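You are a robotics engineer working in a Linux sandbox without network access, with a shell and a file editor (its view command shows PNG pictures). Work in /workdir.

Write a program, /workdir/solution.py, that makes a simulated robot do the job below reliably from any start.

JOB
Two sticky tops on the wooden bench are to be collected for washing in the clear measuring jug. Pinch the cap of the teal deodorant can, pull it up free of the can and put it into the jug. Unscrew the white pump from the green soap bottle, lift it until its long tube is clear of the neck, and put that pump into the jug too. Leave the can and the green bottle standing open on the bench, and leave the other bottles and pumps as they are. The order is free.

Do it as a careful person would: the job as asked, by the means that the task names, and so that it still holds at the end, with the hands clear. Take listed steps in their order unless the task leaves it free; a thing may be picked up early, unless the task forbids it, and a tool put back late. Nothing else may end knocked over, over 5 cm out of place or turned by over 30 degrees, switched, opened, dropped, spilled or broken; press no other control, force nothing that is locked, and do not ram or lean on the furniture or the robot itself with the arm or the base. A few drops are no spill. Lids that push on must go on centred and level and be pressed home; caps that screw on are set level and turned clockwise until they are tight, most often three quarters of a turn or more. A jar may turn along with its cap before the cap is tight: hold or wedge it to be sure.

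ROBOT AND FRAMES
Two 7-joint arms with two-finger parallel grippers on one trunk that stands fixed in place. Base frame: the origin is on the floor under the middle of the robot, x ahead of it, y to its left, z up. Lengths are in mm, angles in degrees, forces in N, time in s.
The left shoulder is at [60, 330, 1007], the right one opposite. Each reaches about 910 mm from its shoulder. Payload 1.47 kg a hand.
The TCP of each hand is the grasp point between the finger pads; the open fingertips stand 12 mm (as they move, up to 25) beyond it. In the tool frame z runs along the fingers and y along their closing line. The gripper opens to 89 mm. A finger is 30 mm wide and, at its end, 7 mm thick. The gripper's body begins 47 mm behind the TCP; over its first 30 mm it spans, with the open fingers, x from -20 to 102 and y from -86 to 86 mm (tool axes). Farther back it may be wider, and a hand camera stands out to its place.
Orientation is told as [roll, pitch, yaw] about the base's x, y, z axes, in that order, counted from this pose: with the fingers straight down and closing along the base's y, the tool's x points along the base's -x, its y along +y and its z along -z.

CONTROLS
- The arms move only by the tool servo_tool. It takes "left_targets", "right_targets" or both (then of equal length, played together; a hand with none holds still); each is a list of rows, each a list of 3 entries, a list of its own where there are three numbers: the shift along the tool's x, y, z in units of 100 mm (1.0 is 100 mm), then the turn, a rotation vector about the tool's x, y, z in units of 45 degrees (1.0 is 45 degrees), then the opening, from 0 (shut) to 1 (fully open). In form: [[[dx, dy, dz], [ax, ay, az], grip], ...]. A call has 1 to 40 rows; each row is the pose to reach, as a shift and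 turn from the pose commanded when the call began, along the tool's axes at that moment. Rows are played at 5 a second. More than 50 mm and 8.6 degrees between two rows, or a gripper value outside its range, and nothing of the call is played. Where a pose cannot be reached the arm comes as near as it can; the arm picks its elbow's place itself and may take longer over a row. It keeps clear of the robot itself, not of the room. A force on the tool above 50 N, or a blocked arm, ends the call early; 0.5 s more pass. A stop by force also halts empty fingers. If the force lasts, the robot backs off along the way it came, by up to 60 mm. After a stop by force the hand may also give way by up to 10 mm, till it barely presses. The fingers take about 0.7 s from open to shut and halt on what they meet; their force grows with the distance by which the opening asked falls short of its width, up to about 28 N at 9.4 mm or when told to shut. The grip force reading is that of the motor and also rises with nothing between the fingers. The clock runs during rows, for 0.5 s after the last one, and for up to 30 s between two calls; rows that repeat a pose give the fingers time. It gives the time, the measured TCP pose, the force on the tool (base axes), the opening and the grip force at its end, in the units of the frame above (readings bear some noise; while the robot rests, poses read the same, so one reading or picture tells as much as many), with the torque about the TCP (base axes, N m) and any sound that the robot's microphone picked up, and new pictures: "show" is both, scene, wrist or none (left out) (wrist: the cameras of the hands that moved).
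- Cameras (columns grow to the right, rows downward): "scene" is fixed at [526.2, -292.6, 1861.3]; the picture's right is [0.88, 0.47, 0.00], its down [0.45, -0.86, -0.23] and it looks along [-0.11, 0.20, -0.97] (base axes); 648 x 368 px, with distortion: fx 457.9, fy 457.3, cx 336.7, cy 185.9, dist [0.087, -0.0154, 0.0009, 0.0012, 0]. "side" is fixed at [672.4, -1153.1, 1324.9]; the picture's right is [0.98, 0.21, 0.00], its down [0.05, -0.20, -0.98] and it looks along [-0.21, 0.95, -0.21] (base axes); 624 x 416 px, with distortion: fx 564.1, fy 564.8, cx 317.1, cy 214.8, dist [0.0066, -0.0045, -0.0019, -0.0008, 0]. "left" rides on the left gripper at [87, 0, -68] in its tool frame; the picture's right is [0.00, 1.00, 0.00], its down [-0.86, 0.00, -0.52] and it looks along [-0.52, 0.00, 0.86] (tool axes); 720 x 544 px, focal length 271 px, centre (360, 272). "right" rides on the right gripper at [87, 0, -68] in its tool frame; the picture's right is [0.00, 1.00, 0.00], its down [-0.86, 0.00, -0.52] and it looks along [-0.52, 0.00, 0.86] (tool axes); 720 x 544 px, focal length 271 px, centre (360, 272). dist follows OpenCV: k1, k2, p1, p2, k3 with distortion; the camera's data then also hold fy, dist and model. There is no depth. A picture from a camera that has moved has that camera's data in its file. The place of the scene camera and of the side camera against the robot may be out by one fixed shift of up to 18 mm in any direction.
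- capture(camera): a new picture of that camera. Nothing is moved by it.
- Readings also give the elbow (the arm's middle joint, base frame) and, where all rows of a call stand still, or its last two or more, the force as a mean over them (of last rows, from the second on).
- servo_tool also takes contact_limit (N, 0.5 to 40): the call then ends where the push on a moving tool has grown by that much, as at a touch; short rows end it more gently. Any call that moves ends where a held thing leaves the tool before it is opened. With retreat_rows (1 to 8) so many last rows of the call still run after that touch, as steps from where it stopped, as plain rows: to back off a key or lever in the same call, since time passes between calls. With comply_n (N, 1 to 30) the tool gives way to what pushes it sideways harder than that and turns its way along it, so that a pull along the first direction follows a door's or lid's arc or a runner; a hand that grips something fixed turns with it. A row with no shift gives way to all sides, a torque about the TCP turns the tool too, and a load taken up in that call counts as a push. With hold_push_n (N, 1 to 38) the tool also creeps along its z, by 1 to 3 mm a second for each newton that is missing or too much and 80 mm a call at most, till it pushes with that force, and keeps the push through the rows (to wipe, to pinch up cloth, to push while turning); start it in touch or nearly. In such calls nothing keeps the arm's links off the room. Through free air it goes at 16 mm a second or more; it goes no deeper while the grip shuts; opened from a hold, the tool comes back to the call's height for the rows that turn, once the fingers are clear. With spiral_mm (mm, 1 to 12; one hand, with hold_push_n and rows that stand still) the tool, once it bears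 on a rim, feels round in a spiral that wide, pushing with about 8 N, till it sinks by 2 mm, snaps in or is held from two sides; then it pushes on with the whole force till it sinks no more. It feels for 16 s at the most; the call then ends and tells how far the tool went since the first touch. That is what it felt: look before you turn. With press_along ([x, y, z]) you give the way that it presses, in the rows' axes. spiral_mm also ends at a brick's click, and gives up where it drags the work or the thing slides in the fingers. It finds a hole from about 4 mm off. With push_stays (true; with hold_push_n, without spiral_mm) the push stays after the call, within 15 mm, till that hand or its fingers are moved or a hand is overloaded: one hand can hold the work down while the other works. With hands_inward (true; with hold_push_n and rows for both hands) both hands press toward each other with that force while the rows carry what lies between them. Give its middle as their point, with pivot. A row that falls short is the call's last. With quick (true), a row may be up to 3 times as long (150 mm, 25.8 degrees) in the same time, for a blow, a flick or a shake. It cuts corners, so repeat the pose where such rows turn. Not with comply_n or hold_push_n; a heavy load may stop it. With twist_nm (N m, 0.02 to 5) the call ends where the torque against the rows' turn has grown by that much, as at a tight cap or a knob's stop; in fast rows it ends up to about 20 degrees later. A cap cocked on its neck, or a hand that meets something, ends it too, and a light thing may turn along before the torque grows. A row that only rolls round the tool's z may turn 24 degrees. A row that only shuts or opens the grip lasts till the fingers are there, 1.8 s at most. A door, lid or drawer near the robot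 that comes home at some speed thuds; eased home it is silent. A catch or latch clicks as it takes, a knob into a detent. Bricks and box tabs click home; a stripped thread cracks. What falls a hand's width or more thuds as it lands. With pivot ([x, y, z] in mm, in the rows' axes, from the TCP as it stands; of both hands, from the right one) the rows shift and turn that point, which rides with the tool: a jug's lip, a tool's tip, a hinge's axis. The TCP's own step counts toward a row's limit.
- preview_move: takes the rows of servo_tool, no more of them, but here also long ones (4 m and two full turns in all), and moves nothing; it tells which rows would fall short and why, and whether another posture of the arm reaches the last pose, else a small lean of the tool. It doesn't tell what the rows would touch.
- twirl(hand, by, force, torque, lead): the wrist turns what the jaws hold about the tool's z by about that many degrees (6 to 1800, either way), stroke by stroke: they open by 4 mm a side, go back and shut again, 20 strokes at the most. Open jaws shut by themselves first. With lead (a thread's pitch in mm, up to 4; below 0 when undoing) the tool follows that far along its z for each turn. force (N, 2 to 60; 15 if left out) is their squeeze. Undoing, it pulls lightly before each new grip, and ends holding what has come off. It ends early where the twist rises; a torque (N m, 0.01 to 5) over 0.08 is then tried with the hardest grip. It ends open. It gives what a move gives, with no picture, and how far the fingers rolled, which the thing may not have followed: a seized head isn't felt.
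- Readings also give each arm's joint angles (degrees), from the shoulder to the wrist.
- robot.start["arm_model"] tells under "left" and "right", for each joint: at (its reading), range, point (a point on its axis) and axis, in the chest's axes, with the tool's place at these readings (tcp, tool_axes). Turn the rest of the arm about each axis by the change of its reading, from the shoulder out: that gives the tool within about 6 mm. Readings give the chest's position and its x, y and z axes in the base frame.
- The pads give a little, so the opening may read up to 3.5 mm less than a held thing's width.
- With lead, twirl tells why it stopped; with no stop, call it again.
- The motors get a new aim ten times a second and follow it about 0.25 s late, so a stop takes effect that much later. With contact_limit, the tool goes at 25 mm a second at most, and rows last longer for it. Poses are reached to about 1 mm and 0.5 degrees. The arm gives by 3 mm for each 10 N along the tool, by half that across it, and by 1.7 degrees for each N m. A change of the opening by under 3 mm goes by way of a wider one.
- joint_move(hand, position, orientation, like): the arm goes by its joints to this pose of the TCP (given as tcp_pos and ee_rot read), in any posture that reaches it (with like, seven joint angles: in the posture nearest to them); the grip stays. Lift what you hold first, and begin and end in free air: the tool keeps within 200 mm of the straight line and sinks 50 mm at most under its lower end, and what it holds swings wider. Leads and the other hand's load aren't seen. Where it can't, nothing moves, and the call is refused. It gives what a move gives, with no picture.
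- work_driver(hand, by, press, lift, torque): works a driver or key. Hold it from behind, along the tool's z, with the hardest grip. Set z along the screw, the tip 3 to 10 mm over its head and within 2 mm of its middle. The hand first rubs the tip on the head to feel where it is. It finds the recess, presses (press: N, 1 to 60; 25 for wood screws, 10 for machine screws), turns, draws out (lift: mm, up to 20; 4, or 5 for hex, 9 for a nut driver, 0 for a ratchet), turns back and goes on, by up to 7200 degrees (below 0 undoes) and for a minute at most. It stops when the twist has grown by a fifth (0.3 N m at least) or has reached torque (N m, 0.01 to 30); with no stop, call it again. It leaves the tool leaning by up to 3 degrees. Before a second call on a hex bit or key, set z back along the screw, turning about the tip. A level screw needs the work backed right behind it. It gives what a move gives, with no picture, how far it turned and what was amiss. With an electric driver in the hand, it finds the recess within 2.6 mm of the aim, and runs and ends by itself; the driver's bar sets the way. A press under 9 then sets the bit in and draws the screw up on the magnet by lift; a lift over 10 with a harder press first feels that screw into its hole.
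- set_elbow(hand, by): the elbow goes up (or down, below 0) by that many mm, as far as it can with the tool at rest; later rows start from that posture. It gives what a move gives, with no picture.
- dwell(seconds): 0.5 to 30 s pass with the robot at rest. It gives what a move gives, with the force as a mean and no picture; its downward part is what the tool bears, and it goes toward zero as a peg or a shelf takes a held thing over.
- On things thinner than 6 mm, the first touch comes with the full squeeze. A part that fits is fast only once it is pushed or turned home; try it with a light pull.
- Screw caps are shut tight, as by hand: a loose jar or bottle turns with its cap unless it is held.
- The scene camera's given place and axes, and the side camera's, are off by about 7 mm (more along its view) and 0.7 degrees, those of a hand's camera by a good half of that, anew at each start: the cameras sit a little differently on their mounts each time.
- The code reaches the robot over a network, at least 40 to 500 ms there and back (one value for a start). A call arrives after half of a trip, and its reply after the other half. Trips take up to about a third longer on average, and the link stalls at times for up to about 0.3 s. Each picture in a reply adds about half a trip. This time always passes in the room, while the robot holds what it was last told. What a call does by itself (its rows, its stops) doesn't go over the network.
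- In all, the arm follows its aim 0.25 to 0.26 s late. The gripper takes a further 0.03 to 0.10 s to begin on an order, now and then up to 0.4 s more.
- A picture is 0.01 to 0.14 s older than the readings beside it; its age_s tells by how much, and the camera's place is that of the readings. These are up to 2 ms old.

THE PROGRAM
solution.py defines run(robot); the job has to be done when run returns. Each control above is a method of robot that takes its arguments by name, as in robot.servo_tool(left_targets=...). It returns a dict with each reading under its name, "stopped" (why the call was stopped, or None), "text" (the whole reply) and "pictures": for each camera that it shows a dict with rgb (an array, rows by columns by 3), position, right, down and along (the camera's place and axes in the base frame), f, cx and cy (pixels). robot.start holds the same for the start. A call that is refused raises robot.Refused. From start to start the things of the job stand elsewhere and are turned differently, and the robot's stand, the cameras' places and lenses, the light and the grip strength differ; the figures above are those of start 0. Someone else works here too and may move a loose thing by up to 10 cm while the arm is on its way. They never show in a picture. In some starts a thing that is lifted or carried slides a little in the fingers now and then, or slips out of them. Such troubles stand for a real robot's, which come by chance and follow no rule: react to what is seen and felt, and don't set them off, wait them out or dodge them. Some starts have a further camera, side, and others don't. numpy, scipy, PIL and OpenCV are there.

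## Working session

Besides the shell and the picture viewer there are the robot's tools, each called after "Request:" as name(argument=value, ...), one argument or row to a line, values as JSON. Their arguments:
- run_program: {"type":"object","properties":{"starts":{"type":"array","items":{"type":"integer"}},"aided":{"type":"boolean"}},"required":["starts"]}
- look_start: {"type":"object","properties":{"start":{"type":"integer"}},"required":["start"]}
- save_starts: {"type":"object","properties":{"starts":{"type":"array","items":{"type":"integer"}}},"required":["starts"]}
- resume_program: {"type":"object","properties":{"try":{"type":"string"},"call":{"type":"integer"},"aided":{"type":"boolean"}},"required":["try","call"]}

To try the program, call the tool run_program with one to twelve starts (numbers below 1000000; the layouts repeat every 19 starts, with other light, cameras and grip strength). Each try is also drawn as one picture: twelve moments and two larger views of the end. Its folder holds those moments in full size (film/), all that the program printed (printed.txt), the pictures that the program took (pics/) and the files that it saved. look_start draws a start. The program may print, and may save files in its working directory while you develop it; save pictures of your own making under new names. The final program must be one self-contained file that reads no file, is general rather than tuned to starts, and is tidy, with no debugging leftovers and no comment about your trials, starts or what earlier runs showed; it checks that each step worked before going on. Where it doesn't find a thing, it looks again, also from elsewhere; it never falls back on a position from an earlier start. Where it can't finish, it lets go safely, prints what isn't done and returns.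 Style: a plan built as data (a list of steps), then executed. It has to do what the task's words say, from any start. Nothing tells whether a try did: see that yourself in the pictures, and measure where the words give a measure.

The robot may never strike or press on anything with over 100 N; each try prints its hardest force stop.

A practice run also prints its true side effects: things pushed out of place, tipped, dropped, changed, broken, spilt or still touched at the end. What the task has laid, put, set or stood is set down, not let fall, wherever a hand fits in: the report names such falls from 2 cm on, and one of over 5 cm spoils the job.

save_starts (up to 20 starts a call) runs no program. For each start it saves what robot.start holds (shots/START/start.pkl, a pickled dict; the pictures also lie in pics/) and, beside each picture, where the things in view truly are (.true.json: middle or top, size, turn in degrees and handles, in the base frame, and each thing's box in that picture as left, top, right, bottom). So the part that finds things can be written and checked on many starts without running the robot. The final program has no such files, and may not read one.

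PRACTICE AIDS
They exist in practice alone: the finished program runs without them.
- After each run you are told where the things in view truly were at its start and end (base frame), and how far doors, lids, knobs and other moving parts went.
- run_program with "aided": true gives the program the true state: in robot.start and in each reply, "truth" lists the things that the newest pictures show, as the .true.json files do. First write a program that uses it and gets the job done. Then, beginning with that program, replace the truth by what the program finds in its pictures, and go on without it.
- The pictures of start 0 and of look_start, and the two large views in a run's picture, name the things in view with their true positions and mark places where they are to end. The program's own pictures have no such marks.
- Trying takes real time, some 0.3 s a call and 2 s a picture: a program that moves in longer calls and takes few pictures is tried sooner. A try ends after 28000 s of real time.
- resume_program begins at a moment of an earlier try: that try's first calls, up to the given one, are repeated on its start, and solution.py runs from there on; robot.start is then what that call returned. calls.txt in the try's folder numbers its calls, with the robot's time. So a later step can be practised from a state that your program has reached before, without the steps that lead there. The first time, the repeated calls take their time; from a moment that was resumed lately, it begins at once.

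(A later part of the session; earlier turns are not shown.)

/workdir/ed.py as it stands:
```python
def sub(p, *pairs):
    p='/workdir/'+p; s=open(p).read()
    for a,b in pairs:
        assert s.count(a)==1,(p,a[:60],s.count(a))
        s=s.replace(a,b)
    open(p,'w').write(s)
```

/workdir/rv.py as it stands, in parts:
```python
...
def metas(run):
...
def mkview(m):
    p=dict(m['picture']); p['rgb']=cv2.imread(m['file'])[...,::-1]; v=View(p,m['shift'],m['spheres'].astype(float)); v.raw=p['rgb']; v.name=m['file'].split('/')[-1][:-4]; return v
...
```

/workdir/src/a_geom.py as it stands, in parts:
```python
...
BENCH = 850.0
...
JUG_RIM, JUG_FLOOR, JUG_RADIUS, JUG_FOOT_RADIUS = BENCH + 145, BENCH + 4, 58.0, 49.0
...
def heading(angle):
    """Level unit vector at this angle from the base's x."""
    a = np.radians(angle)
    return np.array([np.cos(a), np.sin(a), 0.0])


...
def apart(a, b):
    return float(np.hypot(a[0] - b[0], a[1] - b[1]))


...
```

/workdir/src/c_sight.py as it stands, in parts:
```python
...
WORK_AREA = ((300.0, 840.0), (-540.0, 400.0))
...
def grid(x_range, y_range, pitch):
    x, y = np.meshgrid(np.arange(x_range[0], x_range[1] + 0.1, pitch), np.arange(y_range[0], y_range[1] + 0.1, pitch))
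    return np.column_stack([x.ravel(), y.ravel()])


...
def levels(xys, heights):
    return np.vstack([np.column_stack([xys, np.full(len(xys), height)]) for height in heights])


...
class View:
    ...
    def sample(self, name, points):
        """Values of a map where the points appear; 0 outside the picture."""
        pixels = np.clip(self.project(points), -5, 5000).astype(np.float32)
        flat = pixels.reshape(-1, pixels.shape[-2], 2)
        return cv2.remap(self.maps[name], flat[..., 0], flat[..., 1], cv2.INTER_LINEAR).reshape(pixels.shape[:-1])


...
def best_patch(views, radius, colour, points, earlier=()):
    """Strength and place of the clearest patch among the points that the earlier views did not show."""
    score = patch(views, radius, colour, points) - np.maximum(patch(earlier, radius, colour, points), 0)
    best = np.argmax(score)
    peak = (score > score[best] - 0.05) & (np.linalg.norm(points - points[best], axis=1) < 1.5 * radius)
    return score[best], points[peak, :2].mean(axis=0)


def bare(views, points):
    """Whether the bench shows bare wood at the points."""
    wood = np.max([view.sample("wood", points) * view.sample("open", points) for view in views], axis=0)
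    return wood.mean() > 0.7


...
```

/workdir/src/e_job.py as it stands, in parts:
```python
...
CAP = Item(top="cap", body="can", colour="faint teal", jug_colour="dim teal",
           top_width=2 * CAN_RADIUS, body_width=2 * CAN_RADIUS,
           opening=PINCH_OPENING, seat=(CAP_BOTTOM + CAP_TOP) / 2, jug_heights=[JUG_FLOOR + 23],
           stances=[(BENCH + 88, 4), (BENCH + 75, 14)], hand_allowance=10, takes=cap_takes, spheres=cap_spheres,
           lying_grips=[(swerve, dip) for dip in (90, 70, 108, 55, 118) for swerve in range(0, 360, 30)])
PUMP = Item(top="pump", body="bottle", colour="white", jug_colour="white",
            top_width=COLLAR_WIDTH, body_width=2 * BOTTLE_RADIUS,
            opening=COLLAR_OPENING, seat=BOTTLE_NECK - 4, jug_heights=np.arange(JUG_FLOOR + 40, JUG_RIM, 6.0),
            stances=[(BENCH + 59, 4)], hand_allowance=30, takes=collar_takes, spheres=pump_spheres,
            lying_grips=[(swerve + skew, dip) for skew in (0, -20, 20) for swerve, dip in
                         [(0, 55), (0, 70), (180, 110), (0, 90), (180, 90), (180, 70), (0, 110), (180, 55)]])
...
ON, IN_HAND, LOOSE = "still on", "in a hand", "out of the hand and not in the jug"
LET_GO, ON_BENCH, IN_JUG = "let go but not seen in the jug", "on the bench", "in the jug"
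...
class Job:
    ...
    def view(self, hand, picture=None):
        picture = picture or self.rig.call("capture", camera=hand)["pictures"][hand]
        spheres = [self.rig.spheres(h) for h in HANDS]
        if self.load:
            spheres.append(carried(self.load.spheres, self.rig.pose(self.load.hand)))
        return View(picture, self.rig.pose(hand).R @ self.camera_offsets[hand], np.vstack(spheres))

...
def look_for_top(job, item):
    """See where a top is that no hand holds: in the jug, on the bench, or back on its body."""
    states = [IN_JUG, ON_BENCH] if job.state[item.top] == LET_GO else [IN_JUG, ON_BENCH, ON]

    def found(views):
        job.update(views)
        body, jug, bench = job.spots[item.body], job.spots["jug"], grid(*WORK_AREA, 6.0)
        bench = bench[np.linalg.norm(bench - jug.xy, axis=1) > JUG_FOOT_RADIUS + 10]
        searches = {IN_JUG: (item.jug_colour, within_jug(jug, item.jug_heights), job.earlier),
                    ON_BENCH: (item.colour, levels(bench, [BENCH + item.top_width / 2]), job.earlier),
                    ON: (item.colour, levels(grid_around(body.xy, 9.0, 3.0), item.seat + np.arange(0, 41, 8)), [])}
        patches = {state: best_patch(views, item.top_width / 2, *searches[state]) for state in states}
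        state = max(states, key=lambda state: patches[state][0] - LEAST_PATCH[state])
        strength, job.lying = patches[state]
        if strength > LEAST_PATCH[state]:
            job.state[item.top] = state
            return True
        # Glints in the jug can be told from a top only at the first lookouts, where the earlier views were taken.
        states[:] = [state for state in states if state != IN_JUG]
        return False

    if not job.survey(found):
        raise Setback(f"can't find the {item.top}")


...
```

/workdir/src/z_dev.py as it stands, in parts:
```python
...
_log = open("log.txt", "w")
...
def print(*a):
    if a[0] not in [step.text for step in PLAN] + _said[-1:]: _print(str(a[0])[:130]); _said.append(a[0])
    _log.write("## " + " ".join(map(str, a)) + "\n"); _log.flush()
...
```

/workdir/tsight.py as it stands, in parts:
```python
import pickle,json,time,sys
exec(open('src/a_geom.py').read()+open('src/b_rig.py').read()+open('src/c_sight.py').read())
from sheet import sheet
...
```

Request:
run_program(
  starts=[0,12,3,8,6],
  aided=true,
)

```text
start 0: the program ran to its end; ended at 289 s after 174 calls; force stops 0; side effects: none; picture: runs/017_start0/film.png
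truly, at the start (base frame, mm): deodorant can middle [655.0, -259.0, 927.0], turned 15.0 degrees; lid middle [655.0, -259.0, 994.0], turned 15.0 degrees; measuring jug middle [412.0, -52.0, 922.0], turned 72.0 degrees; soap bottle middle [500.0, 130.0, 906.0], turned 90.0 degrees; soap pump middle [500.0, 130.0, 915.0], turned 90.0 degrees; soap pump head middle [500.0, 137.0, 990.0], slid to -0.0 (shut 0.0, open 12.0)
truly, at the end (base frame, mm): deodorant can middle [654.0, -258.0, 927.0], turned 15.0 degrees; lid middle [515.0, -130.0, 871.0], turned 21.0 degrees; measuring jug middle [497.0, -11.0, 922.0], turned 73.0 degrees; soap bottle middle [500.0, 130.0, 906.0], turned 89.0 degrees; soap pump middle [492.0, -18.0, 897.0], turned 176.0 degrees
truly, parts that move: soap pump head slides from 0 (shut) to 12 (open) mm: -0 at the start, -0 to -0 on the way, -0 at the end; second drawer chest drawer slides from 0 (shut) to 575 (open) mm: 0 at the start, 0 to 0 on the way, 0 at the end; pump sleeve turns from 0 (shut) to 360 (open) degrees: -0 at the start, -2 to 1.5 on the way, -1.9 at the end; left soap cupboard door turns from 0 (shut) to 108 (open) degrees: 0 at the start, 0 to 0 on the way, 0 at the end
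Setback: the left hand has lost what it carried.
Setback: there is no room to pick up the cap.
Setback: the left hand has lost what it carried.
Not done: the cap is out of the hand and not in the jug.
Done: the pump is in the jug.

start 12: the program ran to its end; ended at 361 s after 183 calls; force stops 0; side effects: none; picture: runs/017_start12/film.png
truly, at the start (base frame, mm): deodorant can middle [479.0, -315.0, 927.0], turned 106.0 degrees; lid middle [479.0, -315.0, 994.0], turned 106.0 degrees; measuring jug middle [487.0, 58.0, 922.0], turned -120.0 degrees; soap bottle middle [500.0, 230.0, 906.0], turned 90.0 degrees; soap pump middle [500.0, 230.0, 915.0], turned 90.0 degrees; soap pump head middle [500.0, 237.0, 990.0], slid to -0.0 (shut 0.0, open 12.0)
truly, at the end (base frame, mm): deodorant can middle [477.0, -315.0, 927.0], turned 107.0 degrees; lid middle [481.0, 62.0, 875.0], turned -51.0 degrees; measuring jug middle [488.0, 58.0, 922.0], turned -120.0 degrees; soap bottle middle [499.0, 228.0, 906.0], turned 88.0 degrees; soap pump middle [483.0, 107.0, 956.0], turned -85.0 degrees; bottle cap middle [760.0, 410.0, 1048.0], turned -100.0 degrees
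truly, parts that move: soap pump head slides from 0 (shut) to 12 (open) mm: -0 at the start, -0 to -0 on the way, -0 at the end; second drawer chest drawer slides from 0 (shut) to 575 (open) mm: 0 at the start, 0 to 0 on the way, 0 at the end; pump sleeve turns from 0 (shut) to 360 (open) degrees: 0 at the start, 0 to 0.2 on the way, 0.2 at the end; right soap cupboard door turns from 0 (shut) to 108 (open) degrees: 0 at the start, 0 to 0 on the way, 0 at the end; left soap cupboard door turns from 0 (shut) to 108 (open) degrees: 0 at the start, 0 to 0 on the way, 0 at the end
Setback: the left hand has lost what it carried.
Setback: the fingers closed to 5 mm, which is not the pump.
Done: the cap is in the jug.
Done: the pump is in the jug.

start 3: the program ran to its end; ended at 474 s after 277 calls; force stops 0; side effects: green bottle/cap on the floor; picture: runs/017_start3/film.png
truly, at the start (base frame, mm): deodorant can middle [696.0, -231.0, 927.0], turned -125.0 degrees; lid middle [696.0, -231.0, 994.0], turned -125.0 degrees; measuring jug middle [502.0, 32.0, 922.0], turned 64.0 degrees; soap bottle middle [500.0, 180.0, 906.0], turned 90.0 degrees; soap pump middle [500.0, 180.0, 915.0], turned 90.0 degrees; soap pump head middle [500.0, 187.0, 990.0], slid to -0.0 (shut 0.0, open 12.0); soap bottle middle [670.0, 80.0, 906.0], turned -90.0 degrees
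truly, at the end (base frame, mm): deodorant can middle [695.0, -230.0, 927.0], turned -125.0 degrees; lid middle [495.0, -4.0, 875.0], turned -178.0 degrees; measuring jug middle [502.0, 32.0, 922.0], turned 64.0 degrees; soap bottle middle [501.0, 180.0, 906.0], turned 90.0 degrees; soap pump middle [55.0, 466.0, 16.0], turned -151.0 degrees
truly, parts that move: soap pump head slides from 0 (shut) to 12 (open) mm: -0 at the start, -0 to -0 on the way, -0 at the end; pump sleeve turns from 0 (shut) to 360 (open) degrees: -0 at the start, -0 to -0 on the way, 0 at the end; pump sleeve turns from 0 (shut) to 360 (open) degrees: 0 at the start, 0 to 0 on the way, 0 at the end; pump sleeve turns from 0 (shut) to 360 (open) degrees: -0 at the start, -0 to -0 on the way, -0 at the end; spray bottle trigger turns from 0 (shut) to 20 (open) degrees: -0 at the start, -0 to -0 on the way, -0 at the end; top drawer chest drawer slides from 0 (shut) to 575 (open) mm: 0 at the start, 0 to 0 on the way, 0 at the end; second drawer chest drawer slides from 0 (shut) to 575 (open) mm: 0 at the start, 0 to 0 on the way, 0 at the end
Setback: the left hand has lost what it carried.
Setback: the right hand was stopped on its way (stopped in row 3 (right hand): the force on the tool changed by as much as was ask
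Setback: the right hand was stopped on its way (fell short).
Setback: the right hand was stopped on its way (stopped in row 3 (right hand): the force on the tool changed by as much as was ask
Setback: the right hand was stopped on its way (fell short).
Setback: the right hand was stopped on its way (stopped in row 3 (right hand): the force on the tool changed by as much as was ask
Done: the cap is in the jug.
Not done: the pump is out of the hand and not in the jug.

start 8: the program ran to its end; ended at 349 s after 220 calls; force stops 0; side effects: none; picture: runs/017_start8/film.png
truly, at the start (base frame, mm): deodorant can middle [721.0, -203.0, 927.0], turned 84.0 degrees; lid middle [721.0, -203.0, 994.0], turned 84.0 degrees; measuring jug middle [546.0, -143.0, 922.0], turned 93.0 degrees; soap bottle middle [500.0, 180.0, 906.0], turned 90.0 degrees; soap pump middle [500.0, 180.0, 915.0], turned 90.0 degrees; soap pump head middle [500.0, 187.0, 990.0], slid to -0.0 (shut 0.0, open 12.0)
truly, at the end (base frame, mm): deodorant can middle [721.0, -203.0, 927.0], turned 85.0 degrees; lid middle [534.0, -159.0, 878.0], turned -89.0 degrees; measuring jug middle [546.0, -143.0, 922.0], turned 93.0 degrees; soap bottle middle [500.0, 180.0, 906.0], turned 90.0 degrees; soap pump middle [169.0, 82.0, 106.0], turned -146.0 degrees
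truly, parts that move: soap pump head slides from 0 (shut) to 12 (open) mm: -0 at the start, -0 to -0 on the way, -0 at the end; pump sleeve turns from 0 (shut) to 360 (open) degrees: -0 at the start, -0.1 to -0 on the way, -0.1 at the end; pump sleeve turns from 0 (shut) to 360 (open) degrees: 0 at the start, 0 to 0 on the way, 0 at the end; pump sleeve turns from 0 (shut) to 360 (open) degrees: -0 at the start, -0 to -0 on the way, -0 at the end
Setback: the left hand has lost what it carried.
Setback: the pump is not seen where it lay.
Done: the cap is in the jug.
Not done: the pump is out of the hand and not in the jug.

start 6: the program ran to its end; ended at 290 s after 178 calls; force stops 0; side effects: none; picture: runs/017_start6/film.png
truly, at the start (base frame, mm): deodorant can middle [510.0, -109.0, 927.0], turned 72.0 degrees; lid middle [510.0, -109.0, 994.0], turned 72.0 degrees; measuring jug middle [443.0, 51.0, 922.0], turned 93.0 degrees; soap bottle middle [550.0, 180.0, 906.0], turned 90.0 degrees; soap pump middle [550.0, 180.0, 915.0], turned 90.0 degrees; soap pump head middle [550.0, 187.0, 990.0], slid to -0.0 (shut 0.0, open 12.0)
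truly, at the end (base frame, mm): deodorant can middle [509.0, -109.0, 927.0], turned 72.0 degrees; lid middle [436.0, 32.0, 875.0], turned -151.0 degrees; measuring jug middle [443.0, 51.0, 922.0], turned 92.0 degrees; soap bottle middle [563.0, 195.0, 906.0], turned 89.0 degrees; soap pump middle [462.0, 26.0, 901.0], turned 134.0 degrees
truly, parts that move: soap pump head slides from 0 (shut) to 12 (open) mm: -0 at the start, -0 to -0 on the way, -0 at the end; top drawer chest drawer slides from 0 (shut) to 575 (open) mm: 0 at the start, 0 to 0 on the way, 0 at the end; pump sleeve turns from 0 (shut) to 360 (open) degrees: 0 at the start, 0 to 0 on the way, 0 at the end; right soap cupboard door turns from 0 (shut) to 108 (open) degrees: 0 at the start, 0 to 0 on the way, 0 at the end; cleaning cupboard drawer slides from 0 (shut) to 575 (open) mm: 0 at the start, 0 to 0 on the way, 0 at the end
Setback: the left hand has lost what it carried.
Done: the cap is in the jug.
Done: the pump is in the jug.
```

```bash
cd /workdir && grep -B7 -A3 'TRUE measuring' runs/017_start0/log.txt | tail -14 | grep -v capture | sed 's/ M [^ ]* / /; s/servo //' | cut -c1-130; echo; grep -B7 -A3 'TRUE measuring' runs/011_start8/log.txt | tail -14 | grep -v capture | sed 's/ M [^ ]* / /; s/servo //' | cut -c1-130; echo; sed -n '/unscrew/,$p' runs/017_start3/log.txt | sed -n '/FAULT/,$p' | grep -v 'capture\|SEEN\|PATCH.* 0.0' | sed 's/ M [^ ]* / /; s/servo //; s/stopped in row/STOP/; s/ q .*|//' | cut -c1-100 | head -56
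```

```text
      TRUE soap pump 800,170,915 yaw -170.0 tilt 0
## FAULT: fingers opened
33 t61 l p 566.5,-172.2,1095.1 r 2,34,122 F 0.0,0.1,1.2 w 72.1 q 33,24,12,78,8,47,-20 | 0,-0,-1 w 88.5 ['heard: thud']
      TRUE lid 515,-130,871 yaw 21.0 tilt 0
34 t63 dwell r p 369.9,-460.2,1269.8 r 0,-22,55 F 0.4,0.3,-0.8 w 88.5 q -42,-18,1,87,24,112,93 | 0,0,1 w 72.1 
35 t65 l p 566.5,-172.2,1095.2 r 2,34,122 F 0.0,0.0,0.4 w 0.0 q 33,24,12,78,8,47,-20 | -1,-0,1 w 88.5 
36 t68 l p 406.5,-62.8,1058.8 r 0,0,135 F -0.1,0.6,0.1 w 0.0 q 39,9,10,91,-2,80,4 | 0,1,0 w 88.5 
      TRUE measuring jug 412,-65,923 yaw 73.0 tilt 0
## Setback: the left hand has lost what it carried.
37 t70 l p 406.6,-62.9,1058.9 r 0,0,135 F 0.0,0.8,0.1 w 70.3 q 39,9,10,91,-2,80,4 | -1,-1,0 w 88.5 
      TRUE measuring jug 493,-25,922 yaw 73.0 tilt 0
38 t73 l p 405.7,-64.5,1112.5 r 0,0,135 F 0.0,-0.1,0.2 w 70.3 q 40,11,10,80,-2,89,5 | -0,0,0 w 88.5 
39 t75 joint l p 369.9,461.0,1269.6 r 0,-22,-55 F -0.5,0.4,-0.2 w 70.3 q -40,-18,-1,87,24,111,93 | 0,1,1 w 88.5 
40 t77 l p 370.3,459.8,1269.6 r 0,-22,-55 F 0.1,0.1,0.1 w 88.6 q -40,-18,-1,87,24,111,93 | 0,-0,-0 w 88.5 

      TRUE soap pump 500,180,915 yaw 90.0 tilt 0
      SEEN can 714.4,-199.8 -180; bottle 507.2,179.6 102; jug 543.6,-155.7 93; blue bottle 668.9,80.9 -180
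--
      TRUE lid 656,-169,1076 yaw 76.0 tilt 11
## FAULT: fingers opened
33 t60 l p 651.7,-160.5,1088.1 r -3,38,110 F -0.5,0.2,0.3 w 72.6 q 25,39,18,58,8,51,-36 | 0,-0,-0 w 88.5 ['heard: thud']
      TRUE lid 641,-46,874 yaw 143.0 tilt 90
34 t62 dwell r p 370.3,-460.4,1270.3 r -0,-22,55 F 0.0,0.0,-0.2 w 88.5 q -40,-17,-0,86,24,112,93 | -0,1,0 w 72.6 
35 t64 l p 651.7,-160.5,1088.1 r -3,38,110 F 0.3,0.5,-0.2 w 0.0 q 25,39,18,58,8,51,-36 | -0,-0,1 w 88.5 
36 t66 l p 541.6,-160.7,1059.5 r -0,14,90 F -0.3,-0.9,0.1 w 0.0 q 34,42,18,45,-3,84,-44 | 0,-1,-0 w 88.5 
      TRUE measuring jug 531,-89,922 yaw 95.0 tilt 0
## Setback: the left hand has lost what it carried.
37 t68 l p 543.0,-160.8,1059.3 r -0,14,90 F 0.7,0.6,-0.3 w 69.9 q 34,43,18,44,-3,84,-44 | 0,0,0 w 88.5 
38 t70 l p 542.0,-161.1,1084.8 r -0,14,90 F 0.1,-0.1,0.7 w 69.9 q 37,50,17,27,-4,94,-44 | -1,0,-0 w 88.5 

## FAULT: fingers opened
127 t218 l p 497.9,125.1,1132.3 r 0,4,-90 F 0.0,0.1,0.7 w 56.5 -0,-0,0 w 88.8 ['heard: thud']
      TRUE soap pump 117,404,11 yaw 29.0 tilt 78
128 t220 dwell r p 369.9,-459.8,1270.0 r -0,-22,55 F -0.6,0.8,0.4 w 88.8 -1,0,-0 w 56.5 
      TRUE soap pump 55,466,16 yaw -151.0 tilt 90
129 t222 l p 497.9,125.1,1132.3 r 0,4,-90 F 0.8,-0.2,0.6 w 0.0 -0,0,-0 w 88.8 
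130 t224 l p 494.4,-2.7,1127.4 r 0,14,-90 F 0.5,0.1,0.3 w 0.0 0,0,1 w 88.8 
## Setback: the left hand has lost what it carried.
131 t226 l p 494.4,-2.7,1127.5 r 0,14,-90 F 0.0,-0.3,-1.3 w 52.3 0,0,1 w 88.8 
132 t228 joint l p 370.2,460.6,1270.1 r 0,-22,-55 F 0.1,-0.5,-0.6 w 52.3 0,-0,-0 w 88.8 
133 t230 l p 370.4,460.2,1270.3 r 0,-22,-55 F -0.3,-0.7,1.0 w 88.8 1,0,0 w 88.8 
## look where the pump has gone
136 t233 joint l p 330.5,219.7,1289.8 r 0,-15,-25 F 0.6,-0.4,-0.4 w 88.8 0,-1,0 w 88.8 
137 t235 joint r p 330.0,-220.0,1290.3 r -0,-15,25 F -0.4,0.1,-0.2 w 88.8 -1,-0,-0 w 88.8 
      PATCH white n13982 0.47 at 819,-428
140 t239 joint l p 370.7,460.5,1270.3 r -0,-22,-55 F -0.4,-1.0,0.7 w 88.8 0,1,-0 w 88.8 
141 t241 joint r p 370.1,-460.5,1270.4 r -0,-22,55 F 0.0,-0.8,-0.6 w 88.8 0,-0,-0 w 88.8 
## pick up the fallen pump
142 t244 joint r p 784.3,-423.3,1135.0 r 0,35,173 F -1.0,0.1,-0.6 w 88.8 1,-0,-1 w 88.8 
      PATCH white n1089 0.40 at 840,-422
144 t246 joint r p 805.1,-418.1,1134.9 r 21,28,-148 F -0.3,0.4,0.0 w 88.8 1,0,0 w 88.8 
145 t248 r p 805.2,-417.4,1135.1 r 21,28,-147 F 0.8,-0.5,0.4 w 61.5 -0,0,-0 w 88.8 
146 t250 r p 815.0,-438.5,996.3 r 0,35,-146 F 0.1,0.4,0.3 w 61.5 -0,-0,0 w 88.8 
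147 t252 r p 815.5,-438.1,944.2 r 0,35,-146 F -0.4,-0.1,0.3 w 61.5 0,1,-0 w 88.8 
      PATCH white n1089 0.64 at 846,-427
149 t253 r p 821.3,-443.6,944.0 r 0,35,-146 F 0.0,0.5,0.2 w 61.5 0,0,0 w 88.8 
150 t256 r p 835.1,-434.8,900.2 r 0,35,-146 F -1.1,0.6,0.4 w 61.5 -1,-0,1 w 88.8 ["STOP 3 (right han
## Setback: the right hand was stopped on its way (STOP 3 (right hand): the force on the tool change
151 t259 r p 802.5,-417.7,1131.0 r -0,35,-146 F -0.3,-0.4,-0.5 w 61.5 1,0,0 w 88.8 
152 t262 joint r p 370.0,-460.0,1270.3 r 0,-22,55 F 0.1,-0.8,-0.5 w 61.5 -0,1,0 w 88.8 
153 t264 r p 370.1,-460.0,1270.4 r 0,-22,55 F 0.5,-0.9,0.1 w 88.8 -0,-1,-0 w 88.8 
## look where the pump has gone
      PATCH white n13982 0.11 at 348,-483
156 t267 joint l p 329.4,219.8,1289.8 r 0,-15,-25 F 0.8,-0.1,-0.4 w 88.8 -0,0,-1 w 88.8 
157 t269 joint r p 329.9,-220.3,1289.3 r 0,-15,25 F -0.2,-0.3,0.8 w 88.8 1,-0,0 w 88.8 
      PATCH white n13982 0.49 at 825,-423
160 t272 joint l p 370.3,460.5,1270.6 r 0,-22,-55 F -0.1,0.6,0.1 w 88.8 1,-1,0 w 88.8 
161 t275 joint r p 369.9,-460.6,1270.1 r -0,-22,55 F 0.1,0.0,-1.1 w 88.8 0,-2,-0 w 88.8 
## pick up the fallen pump
162 t278 joint r p 790.3,-418.4,1134.1 r -0,35,173 F 0.4,-0.2,-0.4 w 88.8 0,0,0 w 88.8 
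      PATCH white n1089 0.48 at 847,-428
164 t280 joint r p 812.5,-423.2,1134.6 r 19,30,-153 F -0.3,-0.5,0.5 w 88.8 1,-1,-0 w 88.8 
165 t282 r p 812.6,-423.0,1134.6 r 19,30,-153 F -0.7,-0.1,0.2 w 61.4 1,0,-0 w 88.8 
166 t284 r p 822.0,-442.2,995.0 r -0,35,-152 F -0.8,-0.3,-0.2 w 61.4 1,-0,0 w 88.8 
167 t286 r p 821.5,-442.8,943.5 r -0,35,-152 F 0.6,-0.7,1.3 w 61.4 -0,-1,1 w 88.8 
      PATCH white n1089 0.65 at 847,-427
169 t287 r p 820.6,-440.9,943.3 r -0,35,-152 F -0.5,-0.8,-0.3 w 61.4 0,0,-0 w 88.8 
170 t290 r p 836.6,-433.5,899.5 r -0,35,-152 F 0.3,0.1,1.4 w 61.4 1,-0,-0 w 88.8 ["STOP 3 (right han
## Setback: the right hand was stopped on its way (STOP 3 (right hand): the force on the tool change
171 t293 r p 811.6,-422.1,1133.8 r 0,35,-152 F -0.4,0.2,0.4 w 61.4 -0,0,-1 w 88.8 
172 t296 joint r p 369.9,-460.3,1269.8 r 0,-22,55 F -0.2,0.5,0.2 w 61.4 0,-1,0 w 88.8 
173 t298 r p 369.9,-460.3,1269.7 r 0,-22,55 F 0.7,-0.2,0.0 w 88.8 0,-1,-0 w 88.8 
## look where the pump has gone
      PATCH white n13982 0.17 at 784,-507
176 t301 joint l p 329.8,219.6,1290.4 r 0,-15,-25 F 0.8,0.5,-0.5 w 88.8 -0,0,-1 w 88.8 
177 t304 joint r p 329.8,-220.1,1290.0 r 0,-15,25 F -0.1,1.0,0.4 w 88.8 1,-1,-1 w 88.8 
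```

```bash
cd /workdir && python3 - <<'E'
from ed import sub
sub('src/c_sight.py',
('''def bare(views, points):
    """Whether the bench shows bare wood at the points."""
    wood = np.max([view.sample("wood", points) * view.sample("open", points) for view in views], axis=0)
    return wood.mean() > 0.7
''','''def wood_at(views, points):
    return np.max([view.sample("wood", points) * view.sample("open", points) for view in views], axis=0)


def bare(views, points):
    """Whether the bench shows bare wood at the points."""
    return wood_at(views, points).mean() > 0.7
'''))
sub('src/e_job.py',
('''    """See where a top is that no hand holds: in the jug, on the bench, or back on its body."""
    states = [IN_JUG, ON_BENCH] if job.state[item.top] == LET_GO else [IN_JUG, ON_BENCH, ON]
''','''    """See where a top is that no hand holds: in the jug, on a place that was bare before, or back on its body."""
    states = [IN_JUG, ON_BENCH] if job.state[item.top] == LET_GO else [IN_JUG, ON_BENCH, ON]
    bench = levels(grid(*WORK_AREA, 6.0), [BENCH + item.top_width / 2])
    bench = bench[np.min([wood_at(job.earlier, bench + 9 * heading(a)) for a in range(0, 360, 90)], axis=0) > 0.5]
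'''),
('''        body, jug, bench = job.spots[item.body], job.spots["jug"], grid(*WORK_AREA, 6.0)
        bench = bench[np.linalg.norm(bench - jug.xy, axis=1) > JUG_FOOT_RADIUS + 10]
''','''        body, jug = job.spots[item.body], job.spots["jug"]
        beside_jug = bench[np.linalg.norm(bench[:, :2] - jug.xy, axis=1) > JUG_FOOT_RADIUS + 10]
'''),
('''(item.colour, levels(bench, [BENCH + item.top_width / 2]), job.earlier)''','''(item.colour, beside_jug, job.earlier)'''))
E
cat > t7.py <<'E'
from rv import *
import re
for d in sorted(glob.glob('runs/01[1-7]_*')):
    run=d[5:]
    L=open(d+'/log.txt').read().split('\n')
    if not any('FAULT: fing' in l for l in L): continue
    M=metas(run); V={m['n']:m for m in M}; out=[]; E=None; done=set()
    def pair(k):
        ns=[int(l.split()[0]) for l in L[k+1:k+9] if 'capture' in l][:2]
        return [mkview(V[n]) for n in ns]
    for k,l in enumerate(L):
        if l.startswith('## find the'): ke=k
        if l.startswith('## look where'):
            item=CAP if 'cap' in l else PUMP
            if item.top in done: continue
            done.add(item.top); E=pair(ke)
            allb=levels(grid(*WORK_AREA, 6.0), [BENCH + item.top_width / 2])
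            b=allb[np.min([wood_at(E, allb + 9 * heading(a)) for a in range(0, 360, 90)], axis=0) > 0.5]
            ns=[int(x.split()[0]) for x in L[k+1:k+30] if 'capture' in x]
            end=[j for j in range(k+1,len(L)) if L[j].startswith('##')][0]
            ns=[int(x.split()[0]) for x in L[k+1:end] if 'capture' in x]
            for j in range(0,len(ns),2):
                W=[mkview(V[n]) for n in ns[j:j+2]]
                a,c=(best_patch(W,item.top_width/2,item.colour,P,E) for P in (allb,b))
                if a[0]>.38: out.append(f"{item.top}{j//2} {a[0]:.2f}>{c[0]:.2f} d{apart(a[1],c[1]):.0f}")
    print(run[1:3],run[9:],*out,f'{len(b)/len(allb):.2f}',end=' | ')
E
python3 t7.py
cat > faults3.py <<'E'

# ---- practice only: force the side carry
_best_hold = best_hold
_forced = set()
_roomier = roomier_place
def best_hold(arms, item, spot, posts, tried=()):
    if item.top not in _forced:
        _forced.add(item.top); return None
    return _best_hold(arms, item, spot, posts, tried)
class _NoTop:
    def __init__(self, item): self.item, self.n = item, 0
    def __getattr__(self, name): return getattr(self.item, name)
    def takes(self, *a):
        self.n += 1
        return [] if self.n <= 2 else self.item.takes(*a)
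def roomier_place(job, item):
    r = _roomier(job, _NoTop(item)); _log.write(f"## FAULT side carry {r[0]} {r[1].__name__} {r[2]}\n"); return r
E
./mk.sh dev faults3.py
```

```text
11 0 cap0 0.88>0.88 d0 pump0 0.76>0.76 d0 0.82 | 11 12 pump0 0.71>0.71 d0 0.84 | 11 3 cap0 0.67>0.67 d0 pump0 0.60>0.60 d0 0.77 | 11 8 cap0 0.93>0.93 d2 pump0 0.74>0.74 d0 0.80 | 12 1 0.74 | 12 14 cap0 0.69>0.69 d0 0.82 | 12 5 cap0 0.88>0.88 d0 0.81 | 12 9 0.82 | 16 0 cap0 0.99>0.99 d0 pump0 0.40>0.40 d2 0.81 | 16 12 cap0 0.96>0.96 d0 pump0 0.79>0.79 d0 0.84 | 16 17 cap0 0.98>0.98 d0 pump1 0.43>0.43 d0 0.72 | 16 3 cap0 0.91>0.91 d0 0.77 | 16 6 cap0 0.99>0.99 d0 pump0 0.70>0.70 d0 0.74 | 16 8 cap0 0.68>0.66 d4 pump1 0.61>0.53 d9 0.80 | 17 0 cap0 0.76>0.76 d0 pump0 0.67>0.67 d0 0.80 | 17 12 cap0 0.97>0.97 d0 pump0 0.50>0.50 d0 0.84 | 17 3 cap0 0.65>0.65 d0 pump1 0.47>0.36 d824 0.78 | 17 6 cap0 0.54>0.54 d0 0.74 | 17 8 cap0 0.60>0.60 d0 pump1 0.63>0.56 d6 0.81 | 1541 solution.py
```

Request:
run_program(
  starts=[2,3,13],
  aided=true,
)

```text
start 2: the program ran to its end; ended at 332 s after 177 calls; force stops 0; side effects: none; picture: runs/018_start2/film.png
truly, at the start (base frame, mm): deodorant can middle [355.0, -203.0, 927.0], turned 7.0 degrees; lid middle [355.0, -203.0, 994.0], turned 7.0 degrees; measuring jug middle [457.0, -67.0, 922.0], turned -98.0 degrees; soap bottle middle [500.0, 230.0, 906.0], turned 90.0 degrees; soap pump middle [500.0, 230.0, 915.0], turned 90.0 degrees; soap pump head middle [500.0, 237.0, 990.0], slid to -0.0 (shut 0.0, open 12.0)
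truly, at the end (base frame, mm): deodorant can middle [379.0, -202.0, 927.0], turned 16.0 degrees; lid middle [461.0, -32.0, 875.0], turned 7.0 degrees; measuring jug middle [457.0, -67.0, 922.0], turned -98.0 degrees; soap bottle middle [530.0, 232.0, 906.0], turned 90.0 degrees; soap pump middle [459.0, -72.0, 905.0], turned 79.0 degrees
truly, parts that move: soap pump head slides from 0 (shut) to 12 (open) mm: -0 at the start, -0 to -0 on the way, -0 at the end; top drawer chest drawer slides from 0 (shut) to 575 (open) mm: 0 at the start, 0 to 0 on the way, 0 at the end; pump sleeve turns from 0 (shut) to 360 (open) degrees: -0 at the start, -0 to -0 on the way, 0 at the end; cleaning cupboard drawer slides from 0 (shut) to 575 (open) mm: 0 at the start, 0 to 0 on the way, 0 at the end; pump sleeve turns from 0 (shut) to 360 (open) degrees: -0 at the start, -0 to -0 on the way, -0 at the end; pump sleeve turns from 0 (shut) to 360 (open) degrees: -0 at the start, -0 to -0 on the way, -0 at the end; pump sleeve turns from 0 (shut) to 360 (open) degrees: 0 at the start, 0 to 0 on the way, 0 at the end; pump sleeve turns from 0 (shut) to 360 (open) degrees: 0 at the start, 0 to 0 on the way, 0 at the end
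Done: the cap is in the jug.
Done: the pump is in the jug.

start 3: the program ran to its end; ended at 331 s after 249 calls; force stops 0; side effects: none; picture: runs/018_start3/film.png
truly, at the start (base frame, mm): deodorant can middle [696.0, -231.0, 927.0], turned -125.0 degrees; lid middle [696.0, -231.0, 994.0], turned -125.0 degrees; measuring jug middle [502.0, 32.0, 922.0], turned 64.0 degrees; soap bottle middle [500.0, 180.0, 906.0], turned 90.0 degrees; soap pump middle [500.0, 180.0, 915.0], turned 90.0 degrees; soap pump head middle [500.0, 187.0, 990.0], slid to -0.0 (shut 0.0, open 12.0); soap bottle middle [670.0, 80.0, 906.0], turned -90.0 degrees
truly, at the end (base frame, mm): deodorant can middle [726.0, -231.0, 927.0], turned -125.0 degrees; lid middle [478.0, 10.0, 878.0], turned 27.0 degrees; measuring jug middle [502.0, 32.0, 922.0], turned 64.0 degrees; soap bottle middle [530.0, 179.0, 906.0], turned 91.0 degrees; soap pump middle [503.0, 21.0, 897.0], turned 0.0 degrees
truly, parts that move: soap pump head slides from 0 (shut) to 12 (open) mm: -0 at the start, -0 to -0 on the way, -0 at the end; pump sleeve turns from 0 (shut) to 360 (open) degrees: 0 at the start, 0 to 0 on the way, 0 at the end; pump sleeve turns from 0 (shut) to 360 (open) degrees: 0 at the start, 0 to 0 on the way, 0 at the end; pump sleeve turns from 0 (shut) to 360 (open) degrees: -0 at the start, -0 to -0 on the way, -0 at the end; pump sleeve turns from 0 (shut) to 360 (open) degrees: 0 at the start, 0 to 0 on the way, 0 at the end
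Setback: joint_move was refused (it found no way there; nothing moved).
Setback: the right hand was stopped with its load.
Setback: joint_move was refused (it found no way there; nothing moved).
Setback: the right hand was stopped with its load.
Setback: joint_move was refused (it found no way there; nothing moved).
Setback: the right hand was stopped with its load.
Setback: joint_move was refused (it found no way there; nothing moved).
Setback: the right hand was stopped with its load.
Setback: joint_move was refused (it found no way there; nothing moved).
Setback: the right hand was stopped with its load.
Setback: joint_move was refused (it found no way there; nothing moved).
Setback: the right hand was stopped with its load.
Setback: joint_move was refused (it found no way there; nothing moved).
Setback: the right hand was stopped with its load.
Setback: joint_move was refused (it found no way there; nothing moved).
Not done: the cap is on the bench.
Done: the pump is in the jug.

start 13: the program ran to its end; ended at 272 s after 155 calls; force stops 0; side effects: none; picture: runs/018_start13/film.png
truly, at the start (base frame, mm): deodorant can middle [420.0, -392.0, 927.0], turned 55.0 degrees; lid middle [420.0, -392.0, 994.0], turned 55.0 degrees; measuring jug middle [477.0, 5.0, 922.0], turned -65.0 degrees; soap bottle middle [500.0, 180.0, 906.0], turned 90.0 degrees; soap pump middle [500.0, 180.0, 915.0], turned 90.0 degrees; soap pump head middle [500.0, 187.0, 990.0], slid to -0.0 (shut 0.0, open 12.0)
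truly, at the end (base frame, mm): deodorant can middle [450.0, -393.0, 927.0], turned 55.0 degrees; lid middle [461.0, 3.0, 878.0], turned 4.0 degrees; measuring jug middle [477.0, 5.0, 922.0], turned -65.0 degrees; soap bottle middle [500.0, 179.0, 906.0], turned 90.0 degrees; soap pump middle [479.0, 19.0, 897.0], turned 51.0 degrees
truly, parts that move: soap pump head slides from 0 (shut) to 12 (open) mm: -0 at the start, -0 to -0 on the way, -0 at the end; second drawer chest drawer slides from 0 (shut) to 575 (open) mm: 0 at the start, 0 to 0 on the way, 0 at the end; pump sleeve turns from 0 (shut) to 360 (open) degrees: 0 at the start, 0 to 0 on the way, 0 at the end
Setback: the bottle is not seen where it stood.
Done: the cap is in the jug.
Done: the pump is in the jug.
```

```bash
cd /workdir && sed -n '/pinch the cap/,$p' runs/018_start3/log.txt | grep -v 'capture\|SEEN\|PATCH\|TRUE soap' | sed 's/ M [^ ]* / /; s/servo //; s/stopped in row/STOP/; s/ | .* w [0-9.]* / /' | cut -c1-170 | head -48; echo ...;  grep -B6 -A2 'not seen where' runs/018_start13/log.txt | sed 's/ M [^ ]* / /; s/servo //' | cut -c1-130
```

```text
## pinch the cap
39 t60 joint r p 710.4,-238.5,1116.4 r 0,20,-151 F -0.1,-0.1,0.3 w 88.7 q 0,23,8,68,4,70,-23 
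40 t62 r p 710.4,-238.9,1116.9 r 0,20,-151 F -0.4,-0.4,-0.7 w 69.8 q 0,23,8,68,4,70,-23 
41 t63 r p 723.5,-231.8,1053.6 r 0,20,-151 F 0.8,-0.2,0.8 w 69.8 q 0,25,8,76,4,61,-23 
42 t65 r p 723.3,-232.4,1010.2 r 0,20,-151 F 0.1,1.1,0.0 w 69.8 q 0,25,8,83,5,54,-24 
43 t67 r p 723.3,-232.4,1010.3 r 0,20,-151 F -1.2,0.4,-0.4 w 48.0 q 0,25,8,83,5,54,-24 
## pull the cap up off the can
44 t70 r p 723.4,-232.5,1055.0 r 0,20,-151 F -0.2,-0.6,-0.4 w 48.0 q 0,25,8,76,4,61,-23 ['heard: pop']
      TRUE lid 726,-231,1039 yaw -125.0 tilt 0
45 t71 r p 709.4,-240.0,1116.7 r 0,20,-152 F 0.3,0.0,-0.4 w 48.0 q -0,23,8,69,5,70,-23 
      TRUE lid 712,-239,1101 yaw -125.0 tilt 0
## leave the can standing
46 t74 r p 578.1,-14.8,1116.1 r 0,20,-152 F 0.1,-0.3,0.7 w 48.0 q 18,10,16,87,-5,64,6 
      TRUE lid 581,-13,1100 yaw -125.0 tilt 0
47 t75 l p 718.0,-230.9,938.9 r 0,86,-180 F 0.0,-0.9,0.6 w 47.7 q 49,73,4,38,-106,53,114 ["STOP 3 (left hand): the force on the tool changed by as much as was asked; the 
48 t77 l p 717.5,-230.2,938.7 r -0,86,179 F 0.6,-0.6,0.0 w 88.7 q 49,73,4,39,-106,53,114 
49 t79 l p 667.8,-229.6,1135.4 r -1,86,179 F -0.6,0.2,-0.1 w 88.7 q 51,49,5,53,-97,55,101 
50 t80 l p 667.9,-229.4,1149.5 r -1,86,179 F 0.6,-0.7,-0.9 w 88.7 q 51,49,6,51,-96,55,99 
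51 t81 l p 668.2,-229.3,1164.5 r -1,86,179 F 0.1,0.6,0.6 w 88.7 q 51,49,6,49,-95,55,96 
52 t82 l p 668.1,-229.5,1179.1 r -1,86,178 F 1.0,0.6,0.4 w 88.7 q 50,49,6,46,-94,55,94 
## Setback: joint_move was refused (it found no way there; nothing moved).
53 t84 l p 668.3,-228.2,1194.9 r -1,86,179 F 0.4,0.8,0.3 w 88.7 q 68,53,-39,46,-55,41,87 
54 t86 l p 667.9,-228.6,1210.1 r -0,86,180 F -0.4,0.1,0.3 w 88.7 q 74,60,-63,45,-26,36,76 
55 t88 l p 667.6,-228.7,1226.2 r -1,86,179 F -0.2,-0.8,0.2 w 88.7 q 74,66,-80,41,0,37,65 
## Setback: joint_move was refused (it found no way there; nothing moved).
## leave the can standing
## put the cap into the jug
58 t91 r p 494.1,23.6,1084.1 r 0,-0,-135 F 0.2,0.2,0.4 w 48.0 q 24,18,20,75,-6,88,-2 
      TRUE lid 492,21,1068 yaw -107.0 tilt 20
## Setback: the right hand was stopped with its load.
59 t93 l p 668.9,-229.4,1240.7 r -0,86,180 F 0.0,0.1,-0.3 w 88.7 q 69,73,-100,30,28,43,56 
60 t94 l p 669.0,-229.3,1240.8 r -0,86,180 F -1.2,0.1,-0.1 w 88.7 q 69,73,-99,30,28,43,56 
61 t94 l p 669.0,-229.4,1240.8 r -0,86,180 F -0.3,0.2,-0.5 w 88.7 q 69,73,-99,30,28,43,56 
## Setback: joint_move was refused (it found no way there; nothing moved).
62 t97 r p 495.7,22.3,1114.7 r 0,-0,-135 F -0.3,-0.9,0.3 w 48.0 q 25,20,20,67,-7,94,-2 
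      TRUE lid 493,20,1098 yaw -107.0 tilt 20
## leave the can standing
## put the cap into the jug
65 t102 r p 494.5,21.4,1071.4 r -0,-0,-90 F 0.2,0.8,0.8 w 48.0 q 81,26,-58,78,22,88,-64 
      TRUE lid 494,18,1055 yaw -62.0 tilt 20
## Setback: the right hand was stopped with its load.
66 t103 l p 668.9,-229.1,1240.8 r -0,86,179 F -0.4,0.1,-0.7 w 88.7 q 69,73,-99,31,28,43,56 
67 t104 l p 668.9,-229.1,1240.9 r -0,86,180 F 0.2,-0.5,0.6 w 88.7 q 69,73,-99,31,28,43,56 
68 t105 l p 668.9,-229.1,1240.8 r -0,86,179 F -0.5,1.4,-0.1 w 88.7 q 69,73,-99,31,28,43,56 
## Setback: joint_move was refused (it found no way there; nothing moved).
69 t107 r p 495.3,21.5,1114.3 r -0,-0,-90 F -0.7,0.7,0.8 w 48.0 q 76,27,-56,67,22,96,-64 
      TRUE lid 495,18,1098 yaw -62.0 tilt 20
## leave the can standing
...
69 capture right
## FAULT side carry [21.21320344 21.21320344  0.        ] close_on_body left
70 t124 joint l p 512.2,239.7,1135.2 r -3,86,78 F 0.6,1.2,0.3 w 88.8 q -17,14,-4,104,72,115,-123 | -1,0,-1 w 88.8 
71 capture left
72 capture right
      SEEN jug 470.0,17.7 -63; blue bottle 669.2,80.1 -180
## Setback: the bottle is not seen where it stood.
73 t130 joint l p 370.0,460.1,1270.0 r 0,-22,-55 F -0.3,0.1,0.9 w 88.8 q -41,-18,0,87,24,111,93 | -1,-0,0 w 88.8 
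## find the green bottle and the jug
```

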